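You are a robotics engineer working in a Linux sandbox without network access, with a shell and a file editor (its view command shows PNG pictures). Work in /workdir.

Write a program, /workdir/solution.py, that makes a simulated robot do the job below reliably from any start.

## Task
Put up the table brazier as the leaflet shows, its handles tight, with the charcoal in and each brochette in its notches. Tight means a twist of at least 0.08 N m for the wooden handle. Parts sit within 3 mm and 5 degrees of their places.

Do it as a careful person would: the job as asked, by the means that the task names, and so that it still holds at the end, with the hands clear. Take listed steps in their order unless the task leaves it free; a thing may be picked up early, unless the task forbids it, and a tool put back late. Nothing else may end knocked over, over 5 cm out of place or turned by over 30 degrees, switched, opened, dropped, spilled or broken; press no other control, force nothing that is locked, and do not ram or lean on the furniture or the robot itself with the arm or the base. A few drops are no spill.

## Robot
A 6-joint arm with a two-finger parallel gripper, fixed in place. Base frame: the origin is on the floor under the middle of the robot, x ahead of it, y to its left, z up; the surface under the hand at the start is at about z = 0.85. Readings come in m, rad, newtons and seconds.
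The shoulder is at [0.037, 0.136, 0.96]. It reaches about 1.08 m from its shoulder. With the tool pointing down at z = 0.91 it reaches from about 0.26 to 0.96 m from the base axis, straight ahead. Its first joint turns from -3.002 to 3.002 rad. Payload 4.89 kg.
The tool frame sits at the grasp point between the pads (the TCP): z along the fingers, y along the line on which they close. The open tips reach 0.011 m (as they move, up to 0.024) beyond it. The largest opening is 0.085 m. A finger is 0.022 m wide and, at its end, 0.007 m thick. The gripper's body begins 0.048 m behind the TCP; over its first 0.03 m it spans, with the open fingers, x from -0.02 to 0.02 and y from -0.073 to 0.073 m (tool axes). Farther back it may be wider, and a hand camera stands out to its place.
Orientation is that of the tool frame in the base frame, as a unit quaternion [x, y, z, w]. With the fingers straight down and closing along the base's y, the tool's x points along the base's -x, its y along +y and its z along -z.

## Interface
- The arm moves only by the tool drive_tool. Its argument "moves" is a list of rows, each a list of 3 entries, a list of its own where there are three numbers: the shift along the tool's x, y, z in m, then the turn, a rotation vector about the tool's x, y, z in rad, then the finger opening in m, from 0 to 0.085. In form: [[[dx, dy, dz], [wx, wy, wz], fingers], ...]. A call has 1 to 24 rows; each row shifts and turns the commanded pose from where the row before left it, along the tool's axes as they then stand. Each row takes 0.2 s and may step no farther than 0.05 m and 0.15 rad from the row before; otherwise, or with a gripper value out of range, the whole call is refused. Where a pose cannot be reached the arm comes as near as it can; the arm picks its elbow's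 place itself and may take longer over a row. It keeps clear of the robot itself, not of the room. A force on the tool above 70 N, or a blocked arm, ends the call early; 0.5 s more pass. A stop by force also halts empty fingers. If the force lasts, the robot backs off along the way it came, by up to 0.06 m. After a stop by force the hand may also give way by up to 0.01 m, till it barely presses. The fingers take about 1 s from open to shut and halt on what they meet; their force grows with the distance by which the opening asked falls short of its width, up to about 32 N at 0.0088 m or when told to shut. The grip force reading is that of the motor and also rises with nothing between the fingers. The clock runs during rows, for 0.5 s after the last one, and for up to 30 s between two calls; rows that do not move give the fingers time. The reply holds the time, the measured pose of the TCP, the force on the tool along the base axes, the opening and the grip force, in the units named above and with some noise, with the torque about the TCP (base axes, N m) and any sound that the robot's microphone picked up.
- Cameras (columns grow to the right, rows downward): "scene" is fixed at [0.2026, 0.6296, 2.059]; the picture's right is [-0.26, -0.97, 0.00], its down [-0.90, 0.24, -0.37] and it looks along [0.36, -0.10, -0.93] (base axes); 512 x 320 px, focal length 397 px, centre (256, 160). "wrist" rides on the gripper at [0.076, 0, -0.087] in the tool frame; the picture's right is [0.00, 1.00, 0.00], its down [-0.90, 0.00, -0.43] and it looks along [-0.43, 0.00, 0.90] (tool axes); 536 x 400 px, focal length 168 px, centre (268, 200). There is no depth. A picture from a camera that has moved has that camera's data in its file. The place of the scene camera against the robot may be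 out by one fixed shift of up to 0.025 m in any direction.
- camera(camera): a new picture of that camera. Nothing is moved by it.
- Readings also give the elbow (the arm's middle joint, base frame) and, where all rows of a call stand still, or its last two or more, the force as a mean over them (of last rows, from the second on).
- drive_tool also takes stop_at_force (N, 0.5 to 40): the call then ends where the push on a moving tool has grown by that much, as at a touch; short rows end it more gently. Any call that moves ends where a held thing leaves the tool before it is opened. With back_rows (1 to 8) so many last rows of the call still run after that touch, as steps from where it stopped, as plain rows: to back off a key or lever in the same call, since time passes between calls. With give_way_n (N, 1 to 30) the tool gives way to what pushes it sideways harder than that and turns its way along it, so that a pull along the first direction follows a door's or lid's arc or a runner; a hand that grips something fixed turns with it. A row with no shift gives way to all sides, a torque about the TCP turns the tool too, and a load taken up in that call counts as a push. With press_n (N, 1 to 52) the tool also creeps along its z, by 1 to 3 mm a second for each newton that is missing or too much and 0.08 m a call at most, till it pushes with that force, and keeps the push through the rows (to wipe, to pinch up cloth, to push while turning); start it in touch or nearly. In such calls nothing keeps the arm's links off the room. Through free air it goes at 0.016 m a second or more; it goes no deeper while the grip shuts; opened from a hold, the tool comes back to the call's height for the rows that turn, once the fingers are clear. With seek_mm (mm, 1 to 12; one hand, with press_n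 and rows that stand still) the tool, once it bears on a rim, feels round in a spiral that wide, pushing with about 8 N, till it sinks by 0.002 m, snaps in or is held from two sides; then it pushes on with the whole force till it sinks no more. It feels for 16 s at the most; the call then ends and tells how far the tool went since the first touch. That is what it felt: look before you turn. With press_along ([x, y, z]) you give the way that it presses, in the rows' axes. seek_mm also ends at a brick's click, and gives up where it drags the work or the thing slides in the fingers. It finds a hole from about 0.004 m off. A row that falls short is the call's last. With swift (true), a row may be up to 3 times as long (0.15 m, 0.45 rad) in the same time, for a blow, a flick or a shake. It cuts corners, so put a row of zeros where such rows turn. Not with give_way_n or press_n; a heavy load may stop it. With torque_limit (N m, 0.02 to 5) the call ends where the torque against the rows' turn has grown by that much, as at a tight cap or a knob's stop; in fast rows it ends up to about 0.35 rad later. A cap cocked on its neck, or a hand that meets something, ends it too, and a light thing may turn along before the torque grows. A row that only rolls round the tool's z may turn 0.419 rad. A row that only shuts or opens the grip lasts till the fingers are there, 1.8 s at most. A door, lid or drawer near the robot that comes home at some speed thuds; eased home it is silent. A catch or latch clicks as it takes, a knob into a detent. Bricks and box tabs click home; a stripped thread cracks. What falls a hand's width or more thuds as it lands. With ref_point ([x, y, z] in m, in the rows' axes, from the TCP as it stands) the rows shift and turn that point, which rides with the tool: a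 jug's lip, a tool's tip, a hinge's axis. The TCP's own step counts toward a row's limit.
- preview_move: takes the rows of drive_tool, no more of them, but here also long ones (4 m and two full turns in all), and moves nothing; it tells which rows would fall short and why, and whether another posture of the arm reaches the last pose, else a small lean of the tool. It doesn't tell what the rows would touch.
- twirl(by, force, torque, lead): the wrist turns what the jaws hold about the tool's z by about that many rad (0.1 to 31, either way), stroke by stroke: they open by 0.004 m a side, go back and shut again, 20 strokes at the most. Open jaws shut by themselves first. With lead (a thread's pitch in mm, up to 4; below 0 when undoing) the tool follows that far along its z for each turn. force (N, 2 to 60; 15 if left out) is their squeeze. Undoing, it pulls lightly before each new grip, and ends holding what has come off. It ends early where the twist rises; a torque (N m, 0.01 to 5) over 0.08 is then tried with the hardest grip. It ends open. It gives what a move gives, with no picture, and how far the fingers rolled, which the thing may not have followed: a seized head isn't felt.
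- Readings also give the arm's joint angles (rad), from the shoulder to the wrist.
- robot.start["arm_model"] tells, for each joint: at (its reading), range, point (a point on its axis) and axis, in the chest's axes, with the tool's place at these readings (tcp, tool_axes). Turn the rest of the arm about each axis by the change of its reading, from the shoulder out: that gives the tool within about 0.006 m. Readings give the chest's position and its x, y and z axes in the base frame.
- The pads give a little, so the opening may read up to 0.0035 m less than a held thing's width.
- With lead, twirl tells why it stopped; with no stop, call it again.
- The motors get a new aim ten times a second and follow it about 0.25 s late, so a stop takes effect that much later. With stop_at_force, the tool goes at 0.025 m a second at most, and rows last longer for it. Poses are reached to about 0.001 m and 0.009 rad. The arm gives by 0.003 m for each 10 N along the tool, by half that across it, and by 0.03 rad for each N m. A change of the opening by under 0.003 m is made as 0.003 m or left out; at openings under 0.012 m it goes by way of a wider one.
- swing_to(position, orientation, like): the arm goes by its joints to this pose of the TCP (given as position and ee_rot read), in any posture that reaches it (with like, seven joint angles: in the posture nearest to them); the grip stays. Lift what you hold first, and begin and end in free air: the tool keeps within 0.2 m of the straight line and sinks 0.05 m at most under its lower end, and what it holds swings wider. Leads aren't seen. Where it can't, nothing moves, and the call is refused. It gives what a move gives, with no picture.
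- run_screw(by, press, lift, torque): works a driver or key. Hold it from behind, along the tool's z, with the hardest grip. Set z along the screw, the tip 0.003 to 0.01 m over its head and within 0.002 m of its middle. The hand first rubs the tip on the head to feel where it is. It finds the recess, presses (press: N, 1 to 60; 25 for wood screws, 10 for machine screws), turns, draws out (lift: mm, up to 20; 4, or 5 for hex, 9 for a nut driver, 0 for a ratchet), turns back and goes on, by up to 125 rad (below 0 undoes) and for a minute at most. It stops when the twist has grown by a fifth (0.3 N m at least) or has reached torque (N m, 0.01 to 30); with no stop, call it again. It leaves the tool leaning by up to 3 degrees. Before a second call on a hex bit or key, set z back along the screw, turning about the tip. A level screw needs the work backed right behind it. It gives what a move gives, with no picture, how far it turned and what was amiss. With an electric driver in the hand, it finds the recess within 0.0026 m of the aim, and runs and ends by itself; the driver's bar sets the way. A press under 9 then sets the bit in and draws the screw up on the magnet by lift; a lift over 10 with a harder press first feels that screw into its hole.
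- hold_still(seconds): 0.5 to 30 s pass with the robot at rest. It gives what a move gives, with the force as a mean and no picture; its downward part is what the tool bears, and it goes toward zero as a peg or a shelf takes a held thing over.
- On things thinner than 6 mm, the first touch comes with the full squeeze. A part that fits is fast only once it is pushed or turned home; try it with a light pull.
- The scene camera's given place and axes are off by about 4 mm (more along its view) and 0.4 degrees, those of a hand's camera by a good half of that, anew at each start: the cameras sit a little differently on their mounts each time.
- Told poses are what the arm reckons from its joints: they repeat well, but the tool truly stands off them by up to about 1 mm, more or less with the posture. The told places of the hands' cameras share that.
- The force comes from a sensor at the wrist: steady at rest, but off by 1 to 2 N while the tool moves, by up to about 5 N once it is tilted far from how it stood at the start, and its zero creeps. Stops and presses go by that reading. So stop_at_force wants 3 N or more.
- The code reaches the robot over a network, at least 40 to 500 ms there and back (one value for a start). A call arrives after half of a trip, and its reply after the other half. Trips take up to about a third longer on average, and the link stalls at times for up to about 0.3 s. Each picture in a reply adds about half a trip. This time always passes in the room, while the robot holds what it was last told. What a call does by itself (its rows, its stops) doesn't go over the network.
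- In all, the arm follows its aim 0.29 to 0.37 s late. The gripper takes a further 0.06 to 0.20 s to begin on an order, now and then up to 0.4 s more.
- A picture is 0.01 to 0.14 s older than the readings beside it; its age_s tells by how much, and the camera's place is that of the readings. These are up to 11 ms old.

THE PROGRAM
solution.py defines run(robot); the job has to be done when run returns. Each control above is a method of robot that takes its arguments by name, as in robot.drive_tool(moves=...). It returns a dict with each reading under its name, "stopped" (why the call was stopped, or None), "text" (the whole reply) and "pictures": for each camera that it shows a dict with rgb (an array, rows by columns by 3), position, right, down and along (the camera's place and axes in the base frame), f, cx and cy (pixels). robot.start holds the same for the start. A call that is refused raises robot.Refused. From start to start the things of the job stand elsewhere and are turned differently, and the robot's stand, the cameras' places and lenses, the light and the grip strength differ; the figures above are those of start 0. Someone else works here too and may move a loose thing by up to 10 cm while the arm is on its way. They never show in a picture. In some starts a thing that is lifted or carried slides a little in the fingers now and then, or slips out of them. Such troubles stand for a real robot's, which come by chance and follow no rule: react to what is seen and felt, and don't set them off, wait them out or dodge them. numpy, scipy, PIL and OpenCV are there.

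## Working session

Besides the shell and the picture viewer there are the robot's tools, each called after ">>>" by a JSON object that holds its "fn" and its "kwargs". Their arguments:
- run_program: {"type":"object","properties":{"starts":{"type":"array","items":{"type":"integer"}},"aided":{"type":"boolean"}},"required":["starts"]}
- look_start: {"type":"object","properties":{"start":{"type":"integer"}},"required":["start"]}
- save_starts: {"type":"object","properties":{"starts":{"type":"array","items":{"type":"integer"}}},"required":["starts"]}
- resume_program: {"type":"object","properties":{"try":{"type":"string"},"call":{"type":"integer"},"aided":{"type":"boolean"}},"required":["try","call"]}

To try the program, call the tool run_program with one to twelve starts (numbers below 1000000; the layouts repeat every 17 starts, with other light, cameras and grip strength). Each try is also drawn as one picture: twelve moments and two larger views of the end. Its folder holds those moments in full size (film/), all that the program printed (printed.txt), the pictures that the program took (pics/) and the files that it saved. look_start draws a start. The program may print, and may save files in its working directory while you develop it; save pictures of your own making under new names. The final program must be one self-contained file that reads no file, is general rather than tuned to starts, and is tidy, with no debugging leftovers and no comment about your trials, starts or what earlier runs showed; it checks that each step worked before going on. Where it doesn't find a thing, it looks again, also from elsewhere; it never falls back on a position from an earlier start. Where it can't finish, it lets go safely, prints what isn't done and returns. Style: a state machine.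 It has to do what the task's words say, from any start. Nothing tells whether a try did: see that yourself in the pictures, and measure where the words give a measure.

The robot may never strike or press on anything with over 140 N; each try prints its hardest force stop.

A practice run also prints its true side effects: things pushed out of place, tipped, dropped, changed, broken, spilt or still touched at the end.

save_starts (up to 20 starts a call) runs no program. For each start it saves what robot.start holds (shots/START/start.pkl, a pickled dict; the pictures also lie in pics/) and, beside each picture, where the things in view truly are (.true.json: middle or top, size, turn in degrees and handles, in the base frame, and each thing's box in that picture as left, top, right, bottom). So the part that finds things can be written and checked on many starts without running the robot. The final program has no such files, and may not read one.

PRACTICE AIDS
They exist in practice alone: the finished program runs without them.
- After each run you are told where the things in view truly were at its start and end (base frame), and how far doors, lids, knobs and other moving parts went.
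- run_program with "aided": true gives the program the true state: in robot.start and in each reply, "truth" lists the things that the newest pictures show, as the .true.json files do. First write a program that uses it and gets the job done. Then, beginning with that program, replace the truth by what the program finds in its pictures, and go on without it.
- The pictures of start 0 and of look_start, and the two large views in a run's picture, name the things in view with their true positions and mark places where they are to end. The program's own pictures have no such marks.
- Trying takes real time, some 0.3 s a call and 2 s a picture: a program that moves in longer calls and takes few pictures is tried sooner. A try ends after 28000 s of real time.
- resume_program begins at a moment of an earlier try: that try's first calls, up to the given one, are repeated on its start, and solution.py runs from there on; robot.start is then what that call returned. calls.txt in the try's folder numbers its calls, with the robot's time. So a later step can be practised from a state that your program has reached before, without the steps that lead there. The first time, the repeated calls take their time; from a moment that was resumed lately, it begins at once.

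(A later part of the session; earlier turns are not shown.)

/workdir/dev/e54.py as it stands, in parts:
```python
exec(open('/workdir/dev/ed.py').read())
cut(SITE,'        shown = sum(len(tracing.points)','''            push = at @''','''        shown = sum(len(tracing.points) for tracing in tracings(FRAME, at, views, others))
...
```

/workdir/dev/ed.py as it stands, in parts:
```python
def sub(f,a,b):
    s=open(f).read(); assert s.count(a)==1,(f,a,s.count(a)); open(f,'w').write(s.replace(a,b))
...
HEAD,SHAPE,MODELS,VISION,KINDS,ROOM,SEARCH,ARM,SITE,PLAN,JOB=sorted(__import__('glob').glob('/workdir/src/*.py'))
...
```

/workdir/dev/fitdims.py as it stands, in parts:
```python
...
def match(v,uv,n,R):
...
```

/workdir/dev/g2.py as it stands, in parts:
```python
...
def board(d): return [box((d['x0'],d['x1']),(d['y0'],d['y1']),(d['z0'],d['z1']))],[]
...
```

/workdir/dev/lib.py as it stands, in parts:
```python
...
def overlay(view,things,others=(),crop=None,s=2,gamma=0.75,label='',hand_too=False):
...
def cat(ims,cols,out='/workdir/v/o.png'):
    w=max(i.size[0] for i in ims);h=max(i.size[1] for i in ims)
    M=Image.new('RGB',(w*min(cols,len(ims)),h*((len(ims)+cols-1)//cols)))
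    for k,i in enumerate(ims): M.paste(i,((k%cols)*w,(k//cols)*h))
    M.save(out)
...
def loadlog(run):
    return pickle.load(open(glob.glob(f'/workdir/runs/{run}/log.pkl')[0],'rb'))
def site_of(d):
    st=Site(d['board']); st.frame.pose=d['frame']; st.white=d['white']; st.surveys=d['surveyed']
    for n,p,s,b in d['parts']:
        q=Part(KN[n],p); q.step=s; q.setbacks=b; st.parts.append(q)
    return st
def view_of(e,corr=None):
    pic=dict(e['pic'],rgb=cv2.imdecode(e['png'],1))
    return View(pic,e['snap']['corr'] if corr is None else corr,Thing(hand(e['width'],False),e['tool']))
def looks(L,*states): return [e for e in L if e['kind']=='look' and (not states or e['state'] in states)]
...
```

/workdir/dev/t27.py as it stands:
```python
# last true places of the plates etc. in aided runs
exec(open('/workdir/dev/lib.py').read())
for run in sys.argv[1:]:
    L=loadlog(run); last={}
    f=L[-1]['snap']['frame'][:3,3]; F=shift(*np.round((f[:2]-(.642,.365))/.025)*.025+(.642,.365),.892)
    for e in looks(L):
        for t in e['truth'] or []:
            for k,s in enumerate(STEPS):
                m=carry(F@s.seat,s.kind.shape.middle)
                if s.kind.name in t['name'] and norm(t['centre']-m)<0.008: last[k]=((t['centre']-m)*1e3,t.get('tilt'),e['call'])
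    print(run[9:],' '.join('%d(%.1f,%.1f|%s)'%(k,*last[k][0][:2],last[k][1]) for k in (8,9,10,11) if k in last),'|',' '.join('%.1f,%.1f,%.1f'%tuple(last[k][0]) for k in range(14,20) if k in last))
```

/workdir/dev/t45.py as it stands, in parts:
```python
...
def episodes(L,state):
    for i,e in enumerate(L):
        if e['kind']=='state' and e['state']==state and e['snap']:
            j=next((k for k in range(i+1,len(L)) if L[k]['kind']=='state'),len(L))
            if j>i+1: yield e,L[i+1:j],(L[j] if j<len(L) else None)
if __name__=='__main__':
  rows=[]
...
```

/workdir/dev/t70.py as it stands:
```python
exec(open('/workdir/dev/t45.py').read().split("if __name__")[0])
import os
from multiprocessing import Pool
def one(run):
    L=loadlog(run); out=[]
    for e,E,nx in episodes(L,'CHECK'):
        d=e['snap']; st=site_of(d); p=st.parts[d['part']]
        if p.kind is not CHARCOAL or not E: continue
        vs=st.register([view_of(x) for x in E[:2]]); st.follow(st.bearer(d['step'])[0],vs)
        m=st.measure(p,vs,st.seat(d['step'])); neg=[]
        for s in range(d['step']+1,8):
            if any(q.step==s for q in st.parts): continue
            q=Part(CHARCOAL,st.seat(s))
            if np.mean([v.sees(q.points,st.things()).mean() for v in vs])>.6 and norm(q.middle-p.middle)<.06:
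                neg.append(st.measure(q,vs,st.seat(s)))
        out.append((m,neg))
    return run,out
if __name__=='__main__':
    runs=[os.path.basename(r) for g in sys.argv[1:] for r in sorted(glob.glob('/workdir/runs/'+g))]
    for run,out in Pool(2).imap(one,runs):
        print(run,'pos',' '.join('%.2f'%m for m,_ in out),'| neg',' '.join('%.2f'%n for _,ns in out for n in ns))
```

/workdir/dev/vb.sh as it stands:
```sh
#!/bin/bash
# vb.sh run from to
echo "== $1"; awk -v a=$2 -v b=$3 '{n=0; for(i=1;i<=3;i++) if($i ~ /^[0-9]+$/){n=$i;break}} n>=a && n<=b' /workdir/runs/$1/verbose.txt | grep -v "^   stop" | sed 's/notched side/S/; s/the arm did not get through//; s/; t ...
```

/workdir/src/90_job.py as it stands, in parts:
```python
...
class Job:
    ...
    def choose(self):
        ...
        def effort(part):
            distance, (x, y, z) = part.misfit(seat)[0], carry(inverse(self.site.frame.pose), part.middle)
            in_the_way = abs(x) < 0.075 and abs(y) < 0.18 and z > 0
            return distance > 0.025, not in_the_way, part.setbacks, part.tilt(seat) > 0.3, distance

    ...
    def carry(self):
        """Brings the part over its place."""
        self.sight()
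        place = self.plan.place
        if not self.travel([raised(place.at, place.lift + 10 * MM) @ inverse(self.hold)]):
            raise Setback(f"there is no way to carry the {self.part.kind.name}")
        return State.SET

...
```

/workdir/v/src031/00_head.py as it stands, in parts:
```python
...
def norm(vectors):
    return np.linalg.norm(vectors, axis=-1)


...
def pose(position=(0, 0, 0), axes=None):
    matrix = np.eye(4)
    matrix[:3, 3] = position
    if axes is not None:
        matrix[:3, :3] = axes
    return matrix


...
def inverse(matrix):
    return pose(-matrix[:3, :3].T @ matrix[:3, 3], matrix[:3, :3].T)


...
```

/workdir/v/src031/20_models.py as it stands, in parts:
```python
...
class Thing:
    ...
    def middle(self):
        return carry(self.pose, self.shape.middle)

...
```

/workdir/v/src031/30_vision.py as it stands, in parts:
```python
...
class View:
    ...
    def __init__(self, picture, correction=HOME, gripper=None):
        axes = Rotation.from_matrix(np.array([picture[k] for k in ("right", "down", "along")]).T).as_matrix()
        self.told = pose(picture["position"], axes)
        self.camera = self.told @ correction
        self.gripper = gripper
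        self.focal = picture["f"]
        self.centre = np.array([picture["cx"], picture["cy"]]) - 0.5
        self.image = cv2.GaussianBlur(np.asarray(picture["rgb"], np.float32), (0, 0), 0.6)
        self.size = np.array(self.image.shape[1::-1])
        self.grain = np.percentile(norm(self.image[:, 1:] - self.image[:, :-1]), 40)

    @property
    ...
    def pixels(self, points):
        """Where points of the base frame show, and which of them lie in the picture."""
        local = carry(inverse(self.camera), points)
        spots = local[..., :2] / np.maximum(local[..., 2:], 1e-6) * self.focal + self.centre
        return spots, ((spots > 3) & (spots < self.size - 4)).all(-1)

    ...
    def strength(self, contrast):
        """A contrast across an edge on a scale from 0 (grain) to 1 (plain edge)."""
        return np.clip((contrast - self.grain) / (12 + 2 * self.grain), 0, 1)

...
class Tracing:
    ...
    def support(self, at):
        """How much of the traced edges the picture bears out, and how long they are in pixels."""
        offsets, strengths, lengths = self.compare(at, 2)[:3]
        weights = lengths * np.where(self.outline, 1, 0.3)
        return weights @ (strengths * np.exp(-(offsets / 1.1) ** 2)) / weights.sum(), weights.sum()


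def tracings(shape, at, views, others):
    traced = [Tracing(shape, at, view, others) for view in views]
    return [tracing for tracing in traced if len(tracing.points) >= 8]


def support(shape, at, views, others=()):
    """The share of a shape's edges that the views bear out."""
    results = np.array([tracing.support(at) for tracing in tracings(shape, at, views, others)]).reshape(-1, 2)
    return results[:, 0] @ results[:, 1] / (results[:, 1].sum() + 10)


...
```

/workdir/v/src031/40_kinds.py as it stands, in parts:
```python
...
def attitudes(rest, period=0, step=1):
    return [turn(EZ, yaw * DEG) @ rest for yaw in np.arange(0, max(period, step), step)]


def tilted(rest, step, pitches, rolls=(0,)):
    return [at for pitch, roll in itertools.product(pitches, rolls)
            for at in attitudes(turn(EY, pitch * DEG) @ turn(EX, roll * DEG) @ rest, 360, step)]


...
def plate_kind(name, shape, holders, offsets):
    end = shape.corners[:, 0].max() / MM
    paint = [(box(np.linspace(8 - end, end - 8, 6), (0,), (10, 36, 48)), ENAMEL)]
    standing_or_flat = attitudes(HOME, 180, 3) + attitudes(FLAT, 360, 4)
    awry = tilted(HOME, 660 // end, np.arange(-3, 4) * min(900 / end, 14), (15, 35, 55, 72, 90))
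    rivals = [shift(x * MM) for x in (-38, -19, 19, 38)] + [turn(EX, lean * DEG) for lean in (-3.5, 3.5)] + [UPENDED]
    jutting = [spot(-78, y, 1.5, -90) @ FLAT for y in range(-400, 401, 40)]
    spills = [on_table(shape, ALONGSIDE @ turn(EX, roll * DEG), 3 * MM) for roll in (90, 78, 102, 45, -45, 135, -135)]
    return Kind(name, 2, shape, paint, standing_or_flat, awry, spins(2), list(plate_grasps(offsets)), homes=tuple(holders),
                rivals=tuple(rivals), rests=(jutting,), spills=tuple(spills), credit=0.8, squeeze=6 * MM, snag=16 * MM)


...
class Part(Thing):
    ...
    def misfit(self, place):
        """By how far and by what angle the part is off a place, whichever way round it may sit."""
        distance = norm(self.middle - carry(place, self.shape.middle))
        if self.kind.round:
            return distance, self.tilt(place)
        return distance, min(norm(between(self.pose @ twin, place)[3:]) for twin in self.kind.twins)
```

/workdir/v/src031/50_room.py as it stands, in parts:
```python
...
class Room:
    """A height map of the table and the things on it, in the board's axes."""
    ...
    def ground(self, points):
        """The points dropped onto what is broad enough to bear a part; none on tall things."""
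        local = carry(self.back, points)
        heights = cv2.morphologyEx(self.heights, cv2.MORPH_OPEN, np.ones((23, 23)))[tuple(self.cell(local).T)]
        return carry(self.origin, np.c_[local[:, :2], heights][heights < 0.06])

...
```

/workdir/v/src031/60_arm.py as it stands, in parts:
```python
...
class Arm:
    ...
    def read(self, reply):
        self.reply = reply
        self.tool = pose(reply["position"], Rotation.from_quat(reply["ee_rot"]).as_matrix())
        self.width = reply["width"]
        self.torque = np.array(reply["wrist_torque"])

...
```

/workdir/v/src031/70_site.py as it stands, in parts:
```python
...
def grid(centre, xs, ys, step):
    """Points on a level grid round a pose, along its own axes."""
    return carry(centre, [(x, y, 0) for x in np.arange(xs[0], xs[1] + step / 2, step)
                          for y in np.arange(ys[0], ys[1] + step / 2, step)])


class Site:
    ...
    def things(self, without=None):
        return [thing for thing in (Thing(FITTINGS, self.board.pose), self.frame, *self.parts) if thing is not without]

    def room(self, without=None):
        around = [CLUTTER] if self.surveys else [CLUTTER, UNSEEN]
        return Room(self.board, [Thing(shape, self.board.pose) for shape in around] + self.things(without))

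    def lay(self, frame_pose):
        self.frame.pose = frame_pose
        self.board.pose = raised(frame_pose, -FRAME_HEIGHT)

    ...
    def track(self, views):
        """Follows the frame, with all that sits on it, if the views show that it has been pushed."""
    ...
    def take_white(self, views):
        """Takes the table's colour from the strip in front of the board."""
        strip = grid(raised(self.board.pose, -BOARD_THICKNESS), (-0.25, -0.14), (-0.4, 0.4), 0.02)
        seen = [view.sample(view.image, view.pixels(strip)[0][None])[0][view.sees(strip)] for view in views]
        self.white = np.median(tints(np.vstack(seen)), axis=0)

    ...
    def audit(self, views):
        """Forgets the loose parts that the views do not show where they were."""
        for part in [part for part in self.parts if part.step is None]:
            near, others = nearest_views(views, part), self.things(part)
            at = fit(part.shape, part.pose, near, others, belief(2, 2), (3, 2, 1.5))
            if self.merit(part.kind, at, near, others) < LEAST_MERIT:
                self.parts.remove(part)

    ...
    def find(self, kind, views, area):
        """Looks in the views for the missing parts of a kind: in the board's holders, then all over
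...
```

```bash
cd /workdir && cat > dev/t71.py <<'EOF'
exec(open('/workdir/dev/t45.py').read().split("if __name__")[0])
import re
for r in [r for g in sys.argv[1:] for r in sorted(glob.glob('/workdir/runs/'+g))]:
    run=os.path.basename(r); L=loadlog(run)
    d=next(e for e in L if e['kind']=='state' and e['state']=='SURVEY')['snap']; st=site_of(d)
    vs=[view_of(e,d['corr']) for e in looks(L,'LOCATE','CALIBRATE')]
    sup=support(FRAME,st.frame.pose,vs)
    cs=[]
    for v in vs:
        for t in tracings(FRAME,st.frame.pose,[v],()):
            sp,ins=v.pixels(carry(st.frame.pose,t.points))
    g=[np.percentile(norm(v.image[:,1:]-v.image[:,:-1]),(40,90,97,99)) for v in vs]
    M=collections.defaultdict(list)
    for l in open(r+'/verbose.txt'):
        m=re.match(r'\d+ step \d+ (\w+).* merit ([\d.]+)',l)
        if m: M[m[1]].append(float(m[2]))
    print(run,'frame %.2f'%sup,'grad',np.mean(g,0),'mean %.0f'%np.mean([v.image.mean() for v in vs]),'white %.2f'%st.white[2] ,' '.join('%s %.2f'%(k[:3],np.median(x)) for k,x in M.items()))
EOF
python3 dev/t71.py '031_*' '028_*'
```

```text
031_start52 frame 0.78 grad [ 0.9  8.5 25.4 48.8] mean 62 white 0.00 ash 0.71 gra 0.77 bri 0.79 end 0.67 not 0.67 han 0.72 kef 0.68 chi 0.63 pep 0.60
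031_start53 frame 0.78 grad [ 1.5  9.9 29.7 55.7] mean 77 white 0.00 ash 0.79 gra 0.76 bri 0.80 end 0.69 not 0.67 han 0.73 kef 0.68 chi 0.67 pep 0.60
031_start55 frame 0.63 grad [ 1.5  8.8 21.9 36.4] mean 69 white 0.00 ash 0.65 gra 0.64 bri 0.67
031_start56 frame 0.78 grad [ 1.7 11.1 33.4 63.4] mean 82 white 0.00 ash 0.78 gra 0.80 bri 0.80 end 0.65 not 0.64
031_start57 frame 0.78 grad [ 1.2  9.2 27.3 52.5] mean 68 white 0.00 ash 0.82 gra 0.78 bri 0.77 end 0.65 not 0.67 han 0.71 kef 0.70 chi 0.61 pep 0.62
031_start59 frame 0.79 grad [ 1.1 10.2 31.6 55.9] mean 79 white 0.00 ash 0.80 gra 0.77 bri 0.81 end 0.69 not 0.69 han 0.78 kef 0.69 chi 0.62 pep 0.67
031_start60 frame 0.66 grad [ 1.5  8.5 22.  37.4] mean 69 white 0.00 ash 0.62 gra 0.62 bri 0.73 end 0.61 not 0.61 han 0.67 kef 0.56 chi 0.62 pep 0.55
031_start62 frame 0.75 grad [ 1.2  9.1 26.9 51.1] mean 64 white 0.00 ash 0.77 gra 0.78 bri 0.79 end 0.64 not 0.68 han 0.77 kef 0.66 chi 0.60 pep 0.56
031_start63 frame 0.77 grad [ 1.4  9.5 28.8 54.3] mean 73 white 0.00 ash 0.81 gra 0.78 bri 0.79 end 0.69 not 0.67 han 0.79 kef 0.67 chi 0.65 pep 0.61
031_start64 frame 0.75 grad [ 1.8  9.6 27.6 48.6] mean 75 white 0.00 ash 0.78 gra 0.69 bri 0.76 end 0.68 not 0.66 han 0.78 kef 0.68 chi 0.63 pep 0.62
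031_start65 frame 0.81 grad [ 0.9  9.9 31.2 58.1] mean 76 white 0.00 ash 0.81 gra 0.76 bri 0.80 end 0.69 not 0.71 han 0.83 kef 0.74 chi 0.63 pep 0.65
031_start67 frame 0.74 grad [ 1.3 11.4 31.  52.1] mean 93 white 0.00 ash 0.70 gra 0.71 bri 0.79 end 0.67 not 0.67 han 0.79 kef 0.65 chi 0.57 pep 0.64
028_start34 frame 0.71 grad [ 2.  10.2 27.6 50. ] mean 75 white 0.00 ash 0.78 gra 0.73 bri 0.73 end 0.62 not 0.62 han 0.69 kef 0.59 chi 0.58 pep 0.57
028_start35 frame 0.80 grad [ 1.2  9.9 30.8 57.1] mean 79 white 0.00 ash 0.74 gra 0.79 bri 0.84 end 0.70 not 0.69 han 0.80 kef 0.71 chi 0.65 pep 0.62
028_start37 frame 0.73 grad [ 2.  10.4 28.4 51.3] mean 75 white 0.00 ash 0.69 gra 0.73 bri 0.73 end 0.64 not 0.59 han 0.69 kef 0.62 chi 0.58 pep 0.56
028_start39 frame 0.67 grad [ 1.7  9.4 24.3 41.8] mean 70 white 0.00 ash 0.76 gra 0.67 bri 0.69 end 0.59 not 0.56 han 0.49 kef 0.52 chi 0.58 pep 0.51
028_start40 frame 0.76 grad [ 1.5  9.2 27.  46.1] mean 72 white 0.00 ash 0.72 gra 0.66 bri 0.82 end 0.69 not 0.68 han 0.78 kef 0.69 chi 0.61 pep 0.65
028_start41 frame 0.81 grad [ 1.   9.4 29.7 58.6] mean 69 white 0.00 ash 0.79 gra 0.80 bri 0.79 end 0.69 not 0.68 han 0.82 kef 0.71 chi 0.65 pep 0.63
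028_start43 frame 0.77 grad [ 1.2 10.7 30.8 57.6] mean 83 white 0.00 ash 0.72 gra 0.76 bri 0.74
028_start44 frame 0.77 grad [ 1.4 11.2 32.4 60. ] mean 87 white 0.00 ash 0.73 gra 0.80 bri 0.79 end 0.67 not 0.66 han 0.74 kef 0.68 chi 0.64 pep 0.61
028_start46 frame 0.81 grad [ 1.2 10.9 34.9 64.5] mean 83 white 0.00 ash 0.76 gra 0.80 bri 0.82 end 0.71 not 0.68 han 0.78 kef 0.73 chi 0.66 pep 0.69
028_start48 frame 0.80 grad [ 1.6  9.8 30.7 59.3] mean 74 white 0.00 ash 0.79 gra 0.79 bri 0.83 end 0.64 not 0.71 han 0.81 kef 0.68 chi 0.66 pep 0.64
028_start49 frame 0.77 grad [ 1.7  9.3 27.3 52. ] mean 68 white 0.00 ash 0.76 gra 0.76 bri 0.81 end 0.67 not 0.74
028_start50 frame 0.73 grad [ 1.9  9.2 25.7 46.4] mean 65 white 0.00 ash 0.69 gra 0.70 bri 0.74 end 0.62 not 0.60 han 0.66 kef 0.56 chi 0.59 pep 0.56
```

```bash
cd /workdir && python3 - <<'EOF'
exec(open('/workdir/dev/t45.py').read().split("if __name__")[0])
L=loadlog('031_start56')
print([(e['call'],e['state']) for e in L if e['kind']=='state' and 385<e['call']<560])
for c in (398,404,420,440,500):
    e=min(looks(L),key=lambda e:abs(e['call']-c)); B=inverse(e['snap']['board'])
    print(e['call'],[(carry(B,x['centre'])*1e3,x['tilt'],x['yaw']) for x in e['truth'] if x['name']=='end plate'])
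EOF
```

```text
[(387, 'CARRY'), (393, 'RECOVER'), (395, 'SEARCH'), (404, 'SURVEY'), (443, 'CHOOSE'), (443, 'EXAMINE'), (448, 'DRAG'), (448, 'RECOVER'), (448, 'CHOOSE'), (448, 'EXAMINE'), (458, 'SEARCH'), (466, 'CHOOSE'), (466, 'EXAMINE'), (476, 'SEARCH'), (484, 'CHOOSE'), (484, 'EXAMINE'), (484, 'RECOVER'), (484, 'CHOOSE'), (484, 'EXAMINE'), (484, 'RECOVER'), (484, 'SURVEY'), (523, 'CHOOSE'), (523, 'EXAMINE'), (535, 'SEARCH'), (543, 'CHOOSE'), (543, 'EXAMINE'), (548, 'PICK'), (556, 'CARRY')]
398 [(array([  0. , 115.5,  59.8]), 0, 0.0), (array([ -98.1, -132.5,   43.7]), 90, -170.0)]
404 [(array([  0. , 115.5,  59.8]), 0, 0.0), (array([ -98.1, -132.5,   43.7]), 90, -170.0)]
419 [(array([  0. , 115.5,  59.8]), 0, 0.0), (array([ -98.1, -132.5,   43.7]), 90, -170.0)]
439 [(array([  0. , 115.5,  59.8]), 0, 0.0), (array([ -98.1, -132.5,   43.7]), 90, -170.0)]
499 [(array([  0. , 115.5,  59.8]), 0, 0.0), (array([ -98.1, -132.5,   43.7]), 90, -170.0)]
```

```bash
cd /workdir && cat dev/ed.py; python3 - <<'EOF'
exec(open('/workdir/dev/lib.py').read())
np.set_printoptions(precision=0)
for run in ('031_start55','031_start60','028_start39','028_start50','031_start65','028_start46','031_start62'):
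    L=loadlog(run); R=collections.defaultdict(list)
    for e in looks(L)[::2]:
        if not e['snap']: continue
        v=view_of(e); R[e['state']].append(np.percentile(norm(v.image[:,1:]-v.image[:,:-1]),99))
    print(run,' '.join('%s %s'%(k[:4],np.percentile(x,(0,50,100))) for k,x in R.items()))
EOF
```

```text
def sub(f,a,b):
    s=open(f).read(); assert s.count(a)==1,(f,a,s.count(a)); open(f,'w').write(s.replace(a,b))
def cut(f,a,b,new):
    s=open(f).read(); i=s.index(a); j=s.index(b,i) if b else len(s); open(f,'w').write(s[:i]+new+s[j:])
HEAD,SHAPE,MODELS,VISION,KINDS,ROOM,SEARCH,ARM,SITE,PLAN,JOB=sorted(__import__('glob').glob('/workdir/src/*.py'))
HOOK='/workdir/dev/hook.py'
031_start55 LOCA [35. 35. 35.] CALI [33. 33. 33.] SURV [21. 37. 55.] EXAM [19. 38. 51.] PICK [22. 35. 41.] SEAR [30. 42. 49.] CARR [30. 32. 41.] CHEC [30. 34. 43.] SET [30. 34. 40.]
031_start60 LOCA [40. 40. 40.] CALI [31. 34. 37.] SURV [21. 42. 56.] EXAM [27. 35. 47.] PICK [26. 32. 47.] SET [32. 35. 46.] CARR [22. 33. 41.] SEAR [33. 35. 45.] CHEC [29. 38. 47.] REVI [39. 40. 50.]
028_start39 LOCA [39. 39. 39.] CALI [38. 42. 46.] SURV [39. 42. 49.] EXAM [29. 37. 47.] PICK [32. 37. 45.] SET [36. 38. 44.] CHEC [33. 41. 51.] CARR [25. 34. 40.] REVI [39. 47. 54.]
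028_start50 LOCA [50. 50. 50.] CALI [45. 45. 45.] SURV [45. 49. 62.] EXAM [28. 37. 53.] PICK [30. 39. 53.] SEAR [45. 50. 54.] CARR [32. 38. 45.] CHEC [39. 45. 57.] SET [34. 42. 46.] REVI [46. 52. 74.]
031_start65 LOCA [60. 60. 60.] CALI [55. 56. 58.] SURV [41. 59. 85.] EXAM [40. 56. 74.] PICK [40. 46. 67.] SET [45. 58. 70.] CHEC [49. 60. 75.] CARR [33. 46. 84.] SEAR [47. 50. 60.] REVI [ 56.  65. 103.]
028_start46 LOCA [68. 68. 68.] CALI [60. 64. 67.] SURV [61. 67. 75.] EXAM [38. 60. 87.] PICK [39. 56. 66.] SET [58. 63. 71.] CHEC [57. 68. 85.] CARR [37. 55. 73.] SEAR [53. 59. 65.] REVI [ 67.  74. 113.]
031_start62 LOCA [52. 52. 52.] CALI [45. 48. 52.] SURV [49. 51. 58.] EXAM [31. 45. 58.] PICK [34. 43. 55.] SEAR [44. 50. 55.] SET [31. 48. 59.] CHEC [40. 49. 66.] CARR [29. 42. 46.] REVI [51. 60. 79.]
```

```bash
cd /workdir && python3 - <<'EOF'
exec(open('/workdir/dev/ed.py').read())
sub(VISION,"""        self.grain = np.percentile(norm(self.image[:, 1:] - self.image[:, :-1]), 40)
""","""        self.grain, crisp = np.percentile(norm(self.image[:, 1:] - self.image[:, :-1]), (40, 99))
        self.plain = np.clip(0.22 * crisp, 7, 12) + 2 * self.grain
""")
sub(VISION,"""from 0 (grain) to 1 (plain edge).\"\"\"
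        return np.clip((contrast - self.grain) / (12 + 2 * self.grain), 0, 1)""","""from 0 (grain) to 1 (a plain edge for this picture).\"\"\"
        return np.clip((contrast - self.grain) / self.plain, 0, 1)""")
sub(JOB,"""            distance, (x, y, z) = part.misfit(seat)[0], carry(inverse(self.site.frame.pose), part.middle)
            in_the_way = abs(x) < 0.075 and abs(y) < 0.18 and z > 0
""","""            distance, (x, y, z) = part.misfit(seat)[0], carry(inverse(self.site.frame.pose), part.points).T
            in_the_way = ((abs(x) < 0.065) & (abs(y) < 0.18) & (z > -5 * MM)).any()
""")
sub(KINDS,"""    awry = tilted(HOME, 660 // end, np.arange(-3, 4) * min(900 / end, 14), (15, 35, 55, 72, 90))
""","""    awry = tilted(HOME, 660 // end, np.arange(-3, 4) * min(900 / end, 14), (15, 35, 55, 72, 90)) + attitudes(LYING, 360, 8)
""")
EOF
grep -n "room" src/70_site.py | head -40; python3 dev/t70.py '031_*' '028_*'
```

```text
31:    def room(self, without=None):
116:    def refine(self, kind, starts, views, others, room):
123:                heights = room.above(carry(at, kind.shape.skin))
132:        kind, room, others, starts = part.kind, self.room(part), self.things(part), [part.pose]
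135:        merit, at = self.refine(kind, starts, views, others, room)
143:                seat = raised(seat, -room.above(carry(seat, kind.shape.skin)).min())
202:        """Takes the best of the rated poses for missing parts of the kind, where there is room for them."""
213:        room = self.room()
216:            return self.refine(kind, starts, nearest_views(views, Thing(kind.shape, starts[0])), self.things(), room)
219:        for ways, heap in ((kind.attitudes, None), (kind.awry, room)):
226:                peaks = scan(kind.shape, kind.paint, rests, sweeps, room.ground(area), heap)[:2 * self.missing(kind) + 5]
228:                self.admit(kind, [rate([at, room.settle(kind.shape, at)]) for _, at in peaks], least)
255:    exposed = route.room.above(points) > -1 * MM
282:            seen &= route.room.in_sight(carry(tool, CAMERA_MOUNT[:3, 3]), points) | ~exposed
031_start52 pos 0.62 0.64 0.64 0.66 0.70 0.65 | neg 0.34 0.27 0.38
031_start53 pos 0.58 0.70 0.64 0.67 0.69 0.65 | neg 0.18 0.24 0.30
031_start55 pos 0.51 0.54 0.60 0.48 0.55 0.51 | neg 0.19 0.23 0.19
031_start56 pos 0.71 0.65 0.65 0.74 0.70 0.66 | neg 0.27 0.30 0.32
031_start57 pos 0.60 0.64 0.60 0.64 0.57 0.66 | neg 0.24 0.27 0.32
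031_start59 pos 0.77 0.74 0.77 0.72 0.74 0.71 | neg 0.24 0.31 0.31
031_start60 pos 0.54 0.55 0.54 0.58 0.57 0.52 0.67 | neg 0.28 0.21 0.25
031_start62 pos 0.61 0.64 0.68 0.64 0.66 0.65 | neg 0.23 0.35 0.30
031_start63 pos 0.61 0.71 0.64 0.68 0.66 0.65 | neg 0.30 0.31 0.35
031_start64 pos 0.56 0.65 0.62 0.63 0.72 0.64 | neg 0.28 0.23 0.34
031_start65 pos 0.79 0.72 0.66 0.75 0.76 0.71 | neg 0.27 0.36 0.26
031_start67 pos 0.62 0.66 0.65 0.66 0.67 0.65 | neg 0.26 0.25 0.27
028_start34 pos 0.54 0.55 0.57 0.57 0.59 0.58 | neg 0.24 0.25 0.26
028_start35 pos 0.66 0.70 0.68 0.68 0.72 0.70 | neg 0.25 0.28 0.35
028_start37 pos 0.51 0.59 0.55 0.55 0.60 0.58 | neg 0.24 0.23 0.22
028_start39 pos 0.52 0.54 0.56 0.48 0.59 0.50 | neg 0.27 0.22 0.29
028_start40 pos 0.70 0.61 0.63 0.71 0.72 0.69 | neg 0.24 0.24 0.22
028_start41 pos 0.62 0.67 0.62 0.64 0.71 0.69 | neg 0.34 0.33 0.35
028_start43 pos 0.63 0.71 0.64 0.62 0.71 | neg 0.28 0.31 0.34
028_start44 pos 0.64 0.71 0.62 0.65 0.68 0.65 | neg 0.24 0.30 0.29
028_start46 pos 0.70 0.72 0.71 0.79 0.72 0.71 | neg 0.27 0.32 0.35
028_start48 pos 0.76 0.68 0.73 0.69 0.74 0.71 | neg 0.27 0.34 0.32
028_start49 pos 0.58 0.69 0.59 0.60 0.65 0.62 | neg 0.21 0.23 0.24
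028_start50 pos 0.51 0.60 0.54 0.50 0.58 0.52 | neg 0.15 0.15 0.28
```

```bash
cd /workdir && cat src/80_plan.py; cat dev/t52.py
```

```text
# ---------------------------------------------------------------- choosing grasps

APPROACH = 0.036
STEEPEST = 1.1
DOUBTFUL = 20  # the cost of a grip that is not likely to hold
Stand = collections.namedtuple("Stand", "cost at tool opening lift")
Plan = collections.namedtuple("Plan", "cost grasp pick place final")
NO_STAND = Stand(np.inf, None, None, None, None)
NO_PLAN = Plan(np.inf, None, NO_STAND, NO_STAND, False)


def backed_off(tool, distance=APPROACH):
    return tool @ shift(z=-distance)


def alike(first, second):
    """Whether two poses of the tool put the fingers in about the same places."""
    steps = [between(first @ spin, second) for spin in spins(2)]
    return any(norm(step[:3]) < 12 * MM and norm(step[3:]) < 12 * DEG for step in steps)


def tightness(clearance):
    """The cost of working at this clearance."""
    millimetres = np.asarray(clearance) / MM
    return np.where(millimetres >= 0, np.interp(millimetres, (0, 1.5, 4, 8), (8, 4, 1.2, 0)), np.inf)


class Access:
    """How the open hand can come to the grasps on a part that lies at one pose, and rise from there."""

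    TAKING = ((14 * MM, 0), (8 * MM, 0.5), (5 * MM, 1.8))
    SETTING = ((8 * MM, 0),)

    def __init__(self, chain, room, kind, at, taking, shunned):
        self.chain, self.room, self.kind, self.shunned = chain, room, kind, shunned
        self.slacks = self.TAKING if taking else self.SETTING
        self.stands = {}
        self.poses = at @ np.array(kind.twins)
        self.tools = self.poses[:, None] @ np.array([grasp.reach if taking else grasp.tool for grasp in kind.grasps])
        heights = np.arange(14, 75, 3) * MM
        free = room.clearance(carry(at, kind.shape.skin) + heights[:, None, None] * EZ) >= (2.5 if taking else 8) * MM
        self.lift = heights[free.argmax() if free.any() else -1]
        slants = np.arccos(np.clip(-self.tools[..., 2, 2], -1, 1))
        self.leanings = np.where(slants < STEEPEST, slants + 3 * np.abs(self.tools[..., 2, 1]), np.inf)
        self.bounds = np.full_like(self.leanings, np.inf)
        widths = np.array([grasp.width for grasp in kind.grasps])
        for width, (slack, cost) in itertools.product(set(widths), self.slacks):
            index = np.isfinite(self.leanings) & (widths == width)
            costs = self.leanings[index] + cost + self.crowding(self.tools[index], width + slack, "corners")
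            self.bounds[index] = np.minimum(self.bounds[index], costs)

    def crowding(self, tools, opening, detail):
        """The cost of having the hand at these poses; its tips may come closer to things than the rest of it."""
        points = getattr(hand(opening), detail)
        tips = points[:, 2] > fingertip(opening) - 5.5 * MM
        points = points @ np.swapaxes(tools[..., :3, :3], -1, -2) + tools[..., None, :3, 3]
        lowest = self.room.clearance(points[..., tips, :])
        clearance = np.minimum(lowest + 2.5 * MM, self.room.clearance(points[..., ~tips, :]))
        return np.where(lowest > 0.6 * MM, tightness(clearance), np.inf)

    def rate(self, twin, index):
        """The best stand for one grasp with the part one way round; its cost is infinite if there is none."""
        tool, grasp = self.tools[twin, index], self.kind.grasps[index]
        postures = [self.chain.solve(at, 0.14) for at in (tool, backed_off(tool), raised(tool, self.lift + 10 * MM))]
        if any(posture is None for posture in postures) or np.ptp(postures, axis=0)[5] > 1:
            return NO_STAND
        cost = self.leanings[twin, index] + 0.3 * abs(postures[0][5]) + 4 * max(0.45 - min(p[2] for p in postures), 0)
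        cost += 1.5 * sum(alike(tool, other) for other in self.shunned)
        if self.slacks is self.TAKING and -self.room.above(carry(tool, hand(grasp.width).skin)).min(initial=0) > grasp.spare:
            cost += DOUBTFUL
        way = np.array([backed_off(tool, share * APPROACH) for share in (0, 0.3, 0.65, 1)])
        body = tightness(self.room.clearance(self.chain.body(postures[0])) - 2 * MM)
        options = [Stand(cost + extra + max(body, *self.crowding(way, grasp.width + slack, "skin")),
                         self.poses[twin], tool, max(grasp.width + slack, 13 * MM), self.lift)
                   for slack, extra in (self.slacks if grasp.tip is None else self.slacks[:1])]
        return min(options, key=lambda option: option.cost)

    def stand(self, index):
        """The best stand for one grasp, whichever way round the part may be."""
        if index not in self.stands:
            best = NO_STAND
            for twin in np.argsort(self.bounds[:, index]):
                if self.bounds[twin, index] >= best.cost:
                    break
                best = min(best, self.rate(twin, index), key=lambda option: option.cost)
            self.stands[index] = best
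        return self.stands[index]


class Planner:
    """Chooses how to take a part and how to set it down, in a room that holds everything else."""

    def __init__(self, chain, room, kind, failed=()):
        self.chain = chain
        self.room = room
        self.kind = kind
        self.costs = np.array([grasp.cost + 0.5 * sum(grasp is plan.grasp for plan in failed) for grasp in kind.grasps])
        self.shunned = [plan.pick.tool for plan in failed]
        self.known = {}

    def access(self, at, taking):
        key = at.tobytes(), taking
            self.known[key] = Access(self.chain, self.room, self.kind, at, taking, self.shunned)

    def direct(self, at, target, final):
        """The cheapest plan that brings the part from its pose to the target in one go."""
        picks, places = self.access(at, True), self.access(target, False)
        costs = self.costs.copy()
        if final and self.kind is KNOB:
            costs[[angle_between(grasp.tool[:3, 2], -EZ) > 10 * DEG for grasp in self.kind.grasps]] = np.inf
        if abs(at[2, 1]) < math.cos(6 * DEG):
            costs[[grasp.tip is not None for grasp in self.kind.grasps]] = np.inf
        bounds = costs + picks.bounds.min(0) + places.bounds.min(0)
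        best = NO_PLAN
        for index in np.argsort(bounds):
            if bounds[index] >= best.cost:
                break
            if picks.stand(index).cost < np.inf:
                pick, place = picks.stand(index), places.stand(index)
                plan = Plan(costs[index] + pick.cost + place.cost, self.kind.grasps[index], pick, place, final)
                best = min(best, plan, key=lambda option: option.cost)
        return best

    def resting_places(self, rest, start, goal):
        """A few of a rest's places that are free, the least out of the way first."""
        places, taken = self.room.origin @ np.array(rest), np.zeros((0, 3))
        for place in places[np.argsort(norm(places[:, :3, 3] - start) + norm(places[:, :3, 3] - goal))]:
            if len(taken) < 8 and (norm(taken - place[:3, 3]) > 0.07).all():
                under = carry(place, self.kind.shape.skin)
                under[:, 2] = under[:, 2].min() + 6.1 * MM
                if self.room.clearance(under + 0.012 * AROUND).min() > 5.9 * MM:
                    taken = np.vstack([taken, place[:3, 3]])
                    yield place

    def plan(self, at, seat, rests):
        """A plan that seats the part, or else one that leaves it on the table in one of the rests, from where
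        it can be brought on by way of the rests before that one. Its cost is infinite if there is no way."""
        best = self.direct(at, seat, True)
        for count, rest in enumerate(rests):
            for place in self.resting_places(rest, at[:3, 3], seat[:3, 3]):
                if best.cost < 7 + count:
                    return best
                first = self.direct(at, place, False)
                if first.cost + 1.5 < best.cost:
                    cost = max(first.cost, self.plan(place, seat, rests[:count]).cost) + 1.5
                    best = min(best, first._replace(cost=cost), key=lambda option: option.cost)
        return best

    def spill(self, at):
        """A plan that only brings the part out into the open and lays it down there."""
        places = (place for spill in self.kind.spills
                  for place in itertools.islice(self.resting_places(spill, at[:3, 3], at[:3, 3]), 3))
        return min((self.direct(at, place, False) for place in places), key=lambda plan: plan.cost, default=NO_PLAN)

    def parking(self, plan):
        """The plan changed so that it leaves the part on the table, turned as it was to be set down."""
        index = next(k for k, grasp in enumerate(self.kind.grasps) if grasp is plan.grasp)
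        rest = on_table(self.kind.shape, pose(axes=(self.room.back @ plan.place.at)[:3, :3]))
        places = self.resting_places(rest, plan.pick.at[:3, 3], plan.place.at[:3, 3])
        place = min((self.access(at, False).stand(index) for at in places), key=lambda stand: stand.cost, default=NO_STAND)
        return plan._replace(cost=place.cost, place=place, final=False)

    def drags(self, at, slides, limit):
        """Ways to drag the part to where it can be taken at a cost under the limit, best first, each with
        a pose of the tool that puts the shut fingers on top of it."""
        shape, rated = self.kind.shape, []
        for spin in spins(36):
            for way in itertools.takewhile(slides, np.outer((0.022, 0.045, 0.08, 0.14), spin[:3, 0])):
                cover = self.room.cover(carry(at, shape.skin) + 0.9 * way)
                moved = self.room.settle(shape, pose(0.9 * way) @ at)
                cost = 25 + 10 * cover if cover else min(self.direct(moved, raised(moved, 0.05), False).cost, 25)
                if cost < limit:
                    rated.append((cost + 12 * norm(way) + 18 * way[0], way))
        points, middle = carry(at, shape.skin), carry(at, shape.middle)
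        top = points[~Thing(shape, at).hides(middle + EZ, points + 0.5 * MM * EZ, 0)]
        top = top[np.argsort(norm((top - middle)[:, :2]))][:48:3]
        tools = [pose(point) @ lean @ spin @ DOWNWARD @ shift(z=-fingertip(0))
                 for lean, point, spin in itertools.product(leans((15, 30), 6), top, spins(8))]
        for _, way in sorted(rated, key=lambda item: item[0]):
            for tool in tools:
                stops = [pose(share * way + 5 * MM * EZ) @ tool for share in (0, 0.3, 0.65, 1)] + [raised(tool, APPROACH)]
                if all(self.room.clearance(carry(stop, hand(0).skin)) > 2.5 * MM and self.chain.solve(stop) is not None
                       for stop in stops):
                    yield tool, way
                    break
exec(open('/workdir/dev/lib.py').read())
k,n=int(sys.argv[1]),int(sys.argv[2])
for f in sorted(glob.glob('/workdir/v/found/*.pkl'))[k::n]:
    run,call,d,n0=pickle.load(open(f,'rb')); s=int(run.split('start')[1])
    if len(sys.argv)>3 and not any(w in f for w in sys.argv[3].split(',')): continue
    if s in(13,14): s=1
    ch=Chain(pickle.load(open(f'/workdir/shots/{s}/start.pkl','rb'))); st=site_of(d); B=inverse(st.board.pose)
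    for p in st.parts[n0:]:
        n_=(B@p.pose)[:3,1]; c=carry(B,p.middle)*1e3
        if not p.kind.round and (abs(n_[2])<.1 and c[2]<32 or abs(n_[2])>.998 and (c[2]<-8 or c[0]<-60)) and len(sys.argv)<4: continue
        t=time.time(); P=Planner(ch,st.room(p),p.kind); step=next(i for i in st.undone() if STEPS[i].kind is p.kind); pl=P.plan(p.pose,st.seat(step),p.kind.rests); how='plan'
        if pl.cost==np.inf: pl=P.spill(p.pose); how='spill'
        if pl.cost==np.inf: txt='NONE drags %d'%len(list(itertools.islice(P.drags(p.pose),3)))
        else: txt='%s %.1f final %d w %.0f open %.0f slant %.0f rel %.0f tip %d to %s'%(how,pl.cost,pl.final,pl.grasp.width*1e3,pl.pick.opening*1e3,angle_between(pl.pick.tool[:3,2],-EZ)/DEG,np.arcsin(abs(pl.grasp.tool[1,1]))/DEG,pl.grasp.tip is not None,(carry(B,pl.place.at[:3,3])*1e3).astype(int))
        print(run.replace('_start',' '),call,p.kind.name[:5],c.astype(int),'tilt %.0f'%(angle_between(p.pose[:3,2],EZ)/DEG),txt,'%.0fs'%(time.time()-t),flush=True)
```

```bash
cd /workdir && python3 - <<'EOF'
exec(open('/workdir/dev/ed.py').read())
sub(SITE,"""    def lay(self, frame_pose):""","""    def heap(self, without=None):
        \"\"\"A room of only those things that a part may rest on.\"\"\"
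        return Room(self.board, self.things(without))

    def lay(self, frame_pose):""")
sub(SITE,"kind, room, others, starts = part.kind, self.room(part), self.things(part), [part.pose]","kind, room, others, starts = part.kind, self.heap(part), self.things(part), [part.pose]")
sub(SITE,"""        room = self.room()

        def rate""","""        room, ground = self.heap(), self.room().ground(area)

        def rate""")
sub(SITE,"sweeps, room.ground(area), heap)","sweeps, ground, heap)")
EOF
cat > dev/t72.py <<'EOF'
exec(open('/workdir/dev/t45.py').read().split("if __name__")[0])
from multiprocessing import Pool
def one(job):
    run,call,state=job; L=loadlog(run); t=time.time()
    e,E,nx=next(x for x in episodes(L,state) if x[0]['call']==call); d=e['snap']; st=site_of(d); B=inverse(st.board.pose); vs=[view_of(x) for x in E]
    if state=='SEARCH':
        if d['part'] is None: return ''
        lost=st.parts.pop(d['part']); n0=len(st.parts); around=pose((*lost.middle[:2],st.board.pose[2,3]),st.board.pose[:3,:3])
        st.track(vs); st.find(lost.kind,vs,grid(around,(-.17,.17),(-.17,.17),4*MM))
    else:
        st.surveys+=1; st.take_white(vs); st.track(vs); st.audit(vs); n0=len(st.parts)
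        for kind in KINDS: st.find(kind,vs,grid(st.board.pose,(-0.36,0.24),(-0.62,0.68),4*MM))
    old=site_of(nx['snap']).parts; tr=[x for y in E for x in y['truth'] or []]; out=[]
    for p in st.parts[n0:]:
        dt=min([norm(p.middle-x['centre']) for x in tr if p.kind.name in x['name']],default=np.nan); do=min([norm(p.middle-q.middle) for q in old if q.kind is p.kind],default=np.nan)
        if state=='SEARCH' or not do<.004: out.append('%s %s true %.0f old %.0f'%(p.kind.name[:5],(carry(B,p.middle)*1e3).astype(int),dt*1e3,do*1e3))
    return '%s %d %s n %d (was %d) %s %.0fs'%(run,call,state[:3],len(st.parts),len(old),'; '.join(out),time.time()-t)
if __name__=='__main__':
    jobs=[]
    for a in sys.argv[1:]:
        run,_,mx=a.partition(':'); L=loadlog(run)
        jobs+=sorted([(run,e['call'],s) for s in ('SEARCH','SURVEY') for e,E,nx in episodes(L,s) if nx and e['call']<=int(mx or 9999)])
    for r in Pool(2).imap(one,jobs): print(r,flush=True)
EOF
(timeout 3000 python3 dev/t72.py 031_start55:480 031_start56:410 031_start60 028_start39 028_start50 028_start34 031_start67 031_start62 > v/t72.txt 2>&1 &) ; sleep 5; for s in 62 67 65; do cat runs/031_start$s/printed.txt | cut -c1-130; done; python3 dev/t27.py 031_start62 2>&1 | tail -8 | cut -c1-200
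```

```text
57 step 0 CARRY DROP at [ -7 348  70]
564 step 14 CARRY DROP at [  22 -249   87]
619 step 15 CARRY the arm did not get through (stopped in row 5: the held thing left the tool; the commanded pose is now the mea
704 step 17 CARRY DROP at [  29 -433   63]
the brazier is put up
end 809 undone [] t 2973
84 step 1 CARRY the arm did not get through (stopped in row 6: the held thing left the tool; the commanded pose is now the mea
304 step 8 CARRY DROP at [-67 193  68]
426 step 10 CARRY the arm did not get through (stopped in row 5: the held thing left the tool; the commanded pose is now the mea
532 step 12 CARRY DROP at [-187 -119   73]
678 step 15 CARRY DROP at [  17 -312   46]
699 step 15 PICK the chicken brochette is not in the fingers
836 step 19 CARRY DROP at [   5 -176  103]
859 step 19 CARRY there is no way to carry the kefta brochette
861 step 19 CARRY there is no way to carry the kefta brochette
918 step 15 CHECK the chicken brochette is gone from its place
974 step 15 CHECK the chicken brochette is gone from its place
1010 step 15 CHECK the chicken brochette is gone from its place
1069 step 15 PICK the chicken brochette has been moved
the brazier is put up
end 1159 undone [] t 4638
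165 step 4 CARRY DROP at [-104   46   84]
303 step 8 CARRY DROP at [-80 190  60]
322 step 8 PICK the end plate has been moved
334 step 8 DRAG the arm did not get through (out of reach)
744 step 18 CARRY DROP at [  22 -369   58]
763 step 18 PICK the chicken brochette has been moved
the brazier is put up
end 824 undone [] t 3288
62 8(0.0,-0.5|0) 9(-1.0,0.5|0) 10(-1.5,0.0|2) 11(-0.5,0.0|0) | 0.6,-1.0,-0.3 1.6,0.0,-0.3 -0.4,-1.0,-0.3 0.6,0.0,-0.3
```

```bash
cd /workdir && dev/vb.sh 031_start67 825 1160; python3 - <<'EOF'
exec(open('/workdir/dev/lib.py').read())
np.set_printoptions(precision=1)
ims=[]
for run,cs in (('031_start62',(805,)),('031_start67',(846,912,1155))):
  L=loadlog(run)
  for c in cs:
    e=min(looks(L),key=lambda e:abs(e['call']-c)); v=view_of(e); F=e['snap']['frame']
    u,w=v.pixels(carry(F,(-.02,0,.04)))[0]; u=int(np.clip(u,150,386)); w=int(np.clip(w,110,290))
    ims.append(overlay(v,[],[],crop=(u-150,w-110,u+150,w+110),s=1.6,label=run+' '+str(e['call'])))
cat(ims,2)
EOF
```

```text
== 031_start67
   held 831 [0.  0.2 0. ] [0. 0.] sup 0.55 w 12.0 f 12 
!! 836 CARRY DROP at [   5 -176  103]
851 step 19 kefta brochette [  -3.  -207.6   10.8] tilt 90 merit 0.61 plan 8.9 lean 15 final 0  t 3488
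   held 859 [ 2.6 -0.1  0.4] [ 0.  -8.2] sup 0.62 w 12.0 f 13 
!! 859 CARRY there is no way to carry the kefta brochette
   held 861 [ 5.3  0.  -0.7] [  0.  -15.2] sup 0.59 w 12.0 f 13 
!! 861 CARRY there is no way to carry the kefta brochette
   held 863 [-0.   0.2 -0. ] [-0. -0.] sup 0.29 w 12.0 f 13 
   held 865 [3.3 0.1 0.4] [  0.  -10.2] sup 0.77 w 12.0 f 13 
   lower 872 h -0.8 drift [0. 0. 0.] off [-0.1  0.5]
878 step 19 kefta brochette [-230.7 -239.5   -1.2] tilt 91 merit 0.80 plan 2.9 lean 4 final 1  t 3564
   held 886 [ 0.1 -0.  -0. ] [ 0. -0.] sup 0.68 w 12.0 f 14 
   held 890 [ 0.   0.3 -0. ] [-0. -0.] sup 0.73 w 12.0 f 14 
   lower 895 h 1.5 drift [ 0.3 -0.3  0. ] off [ 0.8 -0.1]
   check 901 [1.  0.1 0.2] 0.1   true None None
review 910 CHECK 15 [(14, np.float64(0.9), 0), (17, np.float64(0.7), 0), (16, np.float64(0.3), 0), (18, np.float64(0.7), 0), (19, np.fl
!! 918 CHECK the chicken brochette is gone from its place
935 step 15 chicken brochette [-21.8 -50.6  85.7] tilt 90 merit 0.46 plan 5.6 lean 4 final 1 err [-0.  -0.1  1.4] t36 t 3785
   held 945 [ 0. -0.  0.] [ 0. -0.] sup 0.71 w 12.3 f 13 err [-0.5  0.1  1.4] t36
   held 947 [-0.1 -0.1 -0. ] [ 0. -0.] sup 0.69 w 12.3 f 13 err [-0.3 -0.7  1.5] t31
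   lower 951 h 1.0 drift [ 0.2 -0.2  0. ] off [0.9 0.3]
   check 957 [0.5 1.1 0.1] 0.3   true [ 0.6  1.  -0.3] 36
review 966 CHECK 15 [(14, np.float64(0.9), 0), (17, np.float64(0.6), 0), (16, np.float64(0.2), 0), (18, np.float64(0.7), 0), (19, np.fl
!! 974 CHECK the chicken brochette is gone from its place
986 step 15 chicken brochette [-22.2 -49.8  84.7] tilt 90 merit 0.58 plan 5.3 lean 0 final 1 err [-0.4 -0.3  0.4] t36 t 3953
   held 993 [-0.  -0.1  0. ] [0. 0.] sup 0.74 w 12.3 f 12 err [-0.2 -0.6  1.5] t36
   held 995 [-0.  -0.2 -0. ] [-0.  0.] sup 0.71 w 12.3 f 12 err [-0.6 -1.   1.4] t36
   lower 1000 h 0.9 drift [ 0.3 -0.2  0. ] off [0.5 0. ]
!! 1010 CHECK the chicken brochette is gone from its place
survey 1058 [] [742.9 364.7 891.6] t 4307
1066 step 15 chicken brochette [-34.2 -50.7  86.2] tilt 90 merit 0.51 plan 5.4 lean 1 final 1 err [-12.4  -0.2   1.9] t36 t 4337
!! 1069 PICK the chicken brochette has been moved
survey 1106 [] [742.9 364.7 891.6] t 4512
1110 step 15 chicken brochette [-22.6 -50.9  84.6] tilt 90 merit 0.59 plan 6.3 lean 15 final 1 err [-0.8 -0.4  0.4] t36 t 4531
   held 1118 [ 0.  -0.1 -0. ] [-0.  0.] sup 0.70 w 12.3 f 12 err [-0.9 -0.   2.8] t36
   held 1120 [0.  0.2 0. ] [-0.  0.] sup 0.71 w 12.3 f 13 err [-0.6 -0.6  2.4] t36
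   lower 1123 h -0.6 drift [ 0.1 -0.3 -0. ] off [ 0.1 -0.4]
   check 1133 [0.6 0.1 0.3] 0.2   true [ 0.6  0.  -0.3] 36
review 1142 CHECK 15 [(14, np.float64(0.9), 0), (17, np.float64(0.7), 0), (16, np.float64(0.4), 0), (18, np.float64(0.7), 0), (19, np.f
   check 1150 [0.8 0.1 0.1] 0.3   true [ 0.6  0.  -0.3] 36
review 1158 CHOOSE None [(14, np.float64(1.0), 0), (17, np.float64(0.7), 0), (16, np.float64(0.4), 0), (18, np.float64(0.7), 0), (19, n
```

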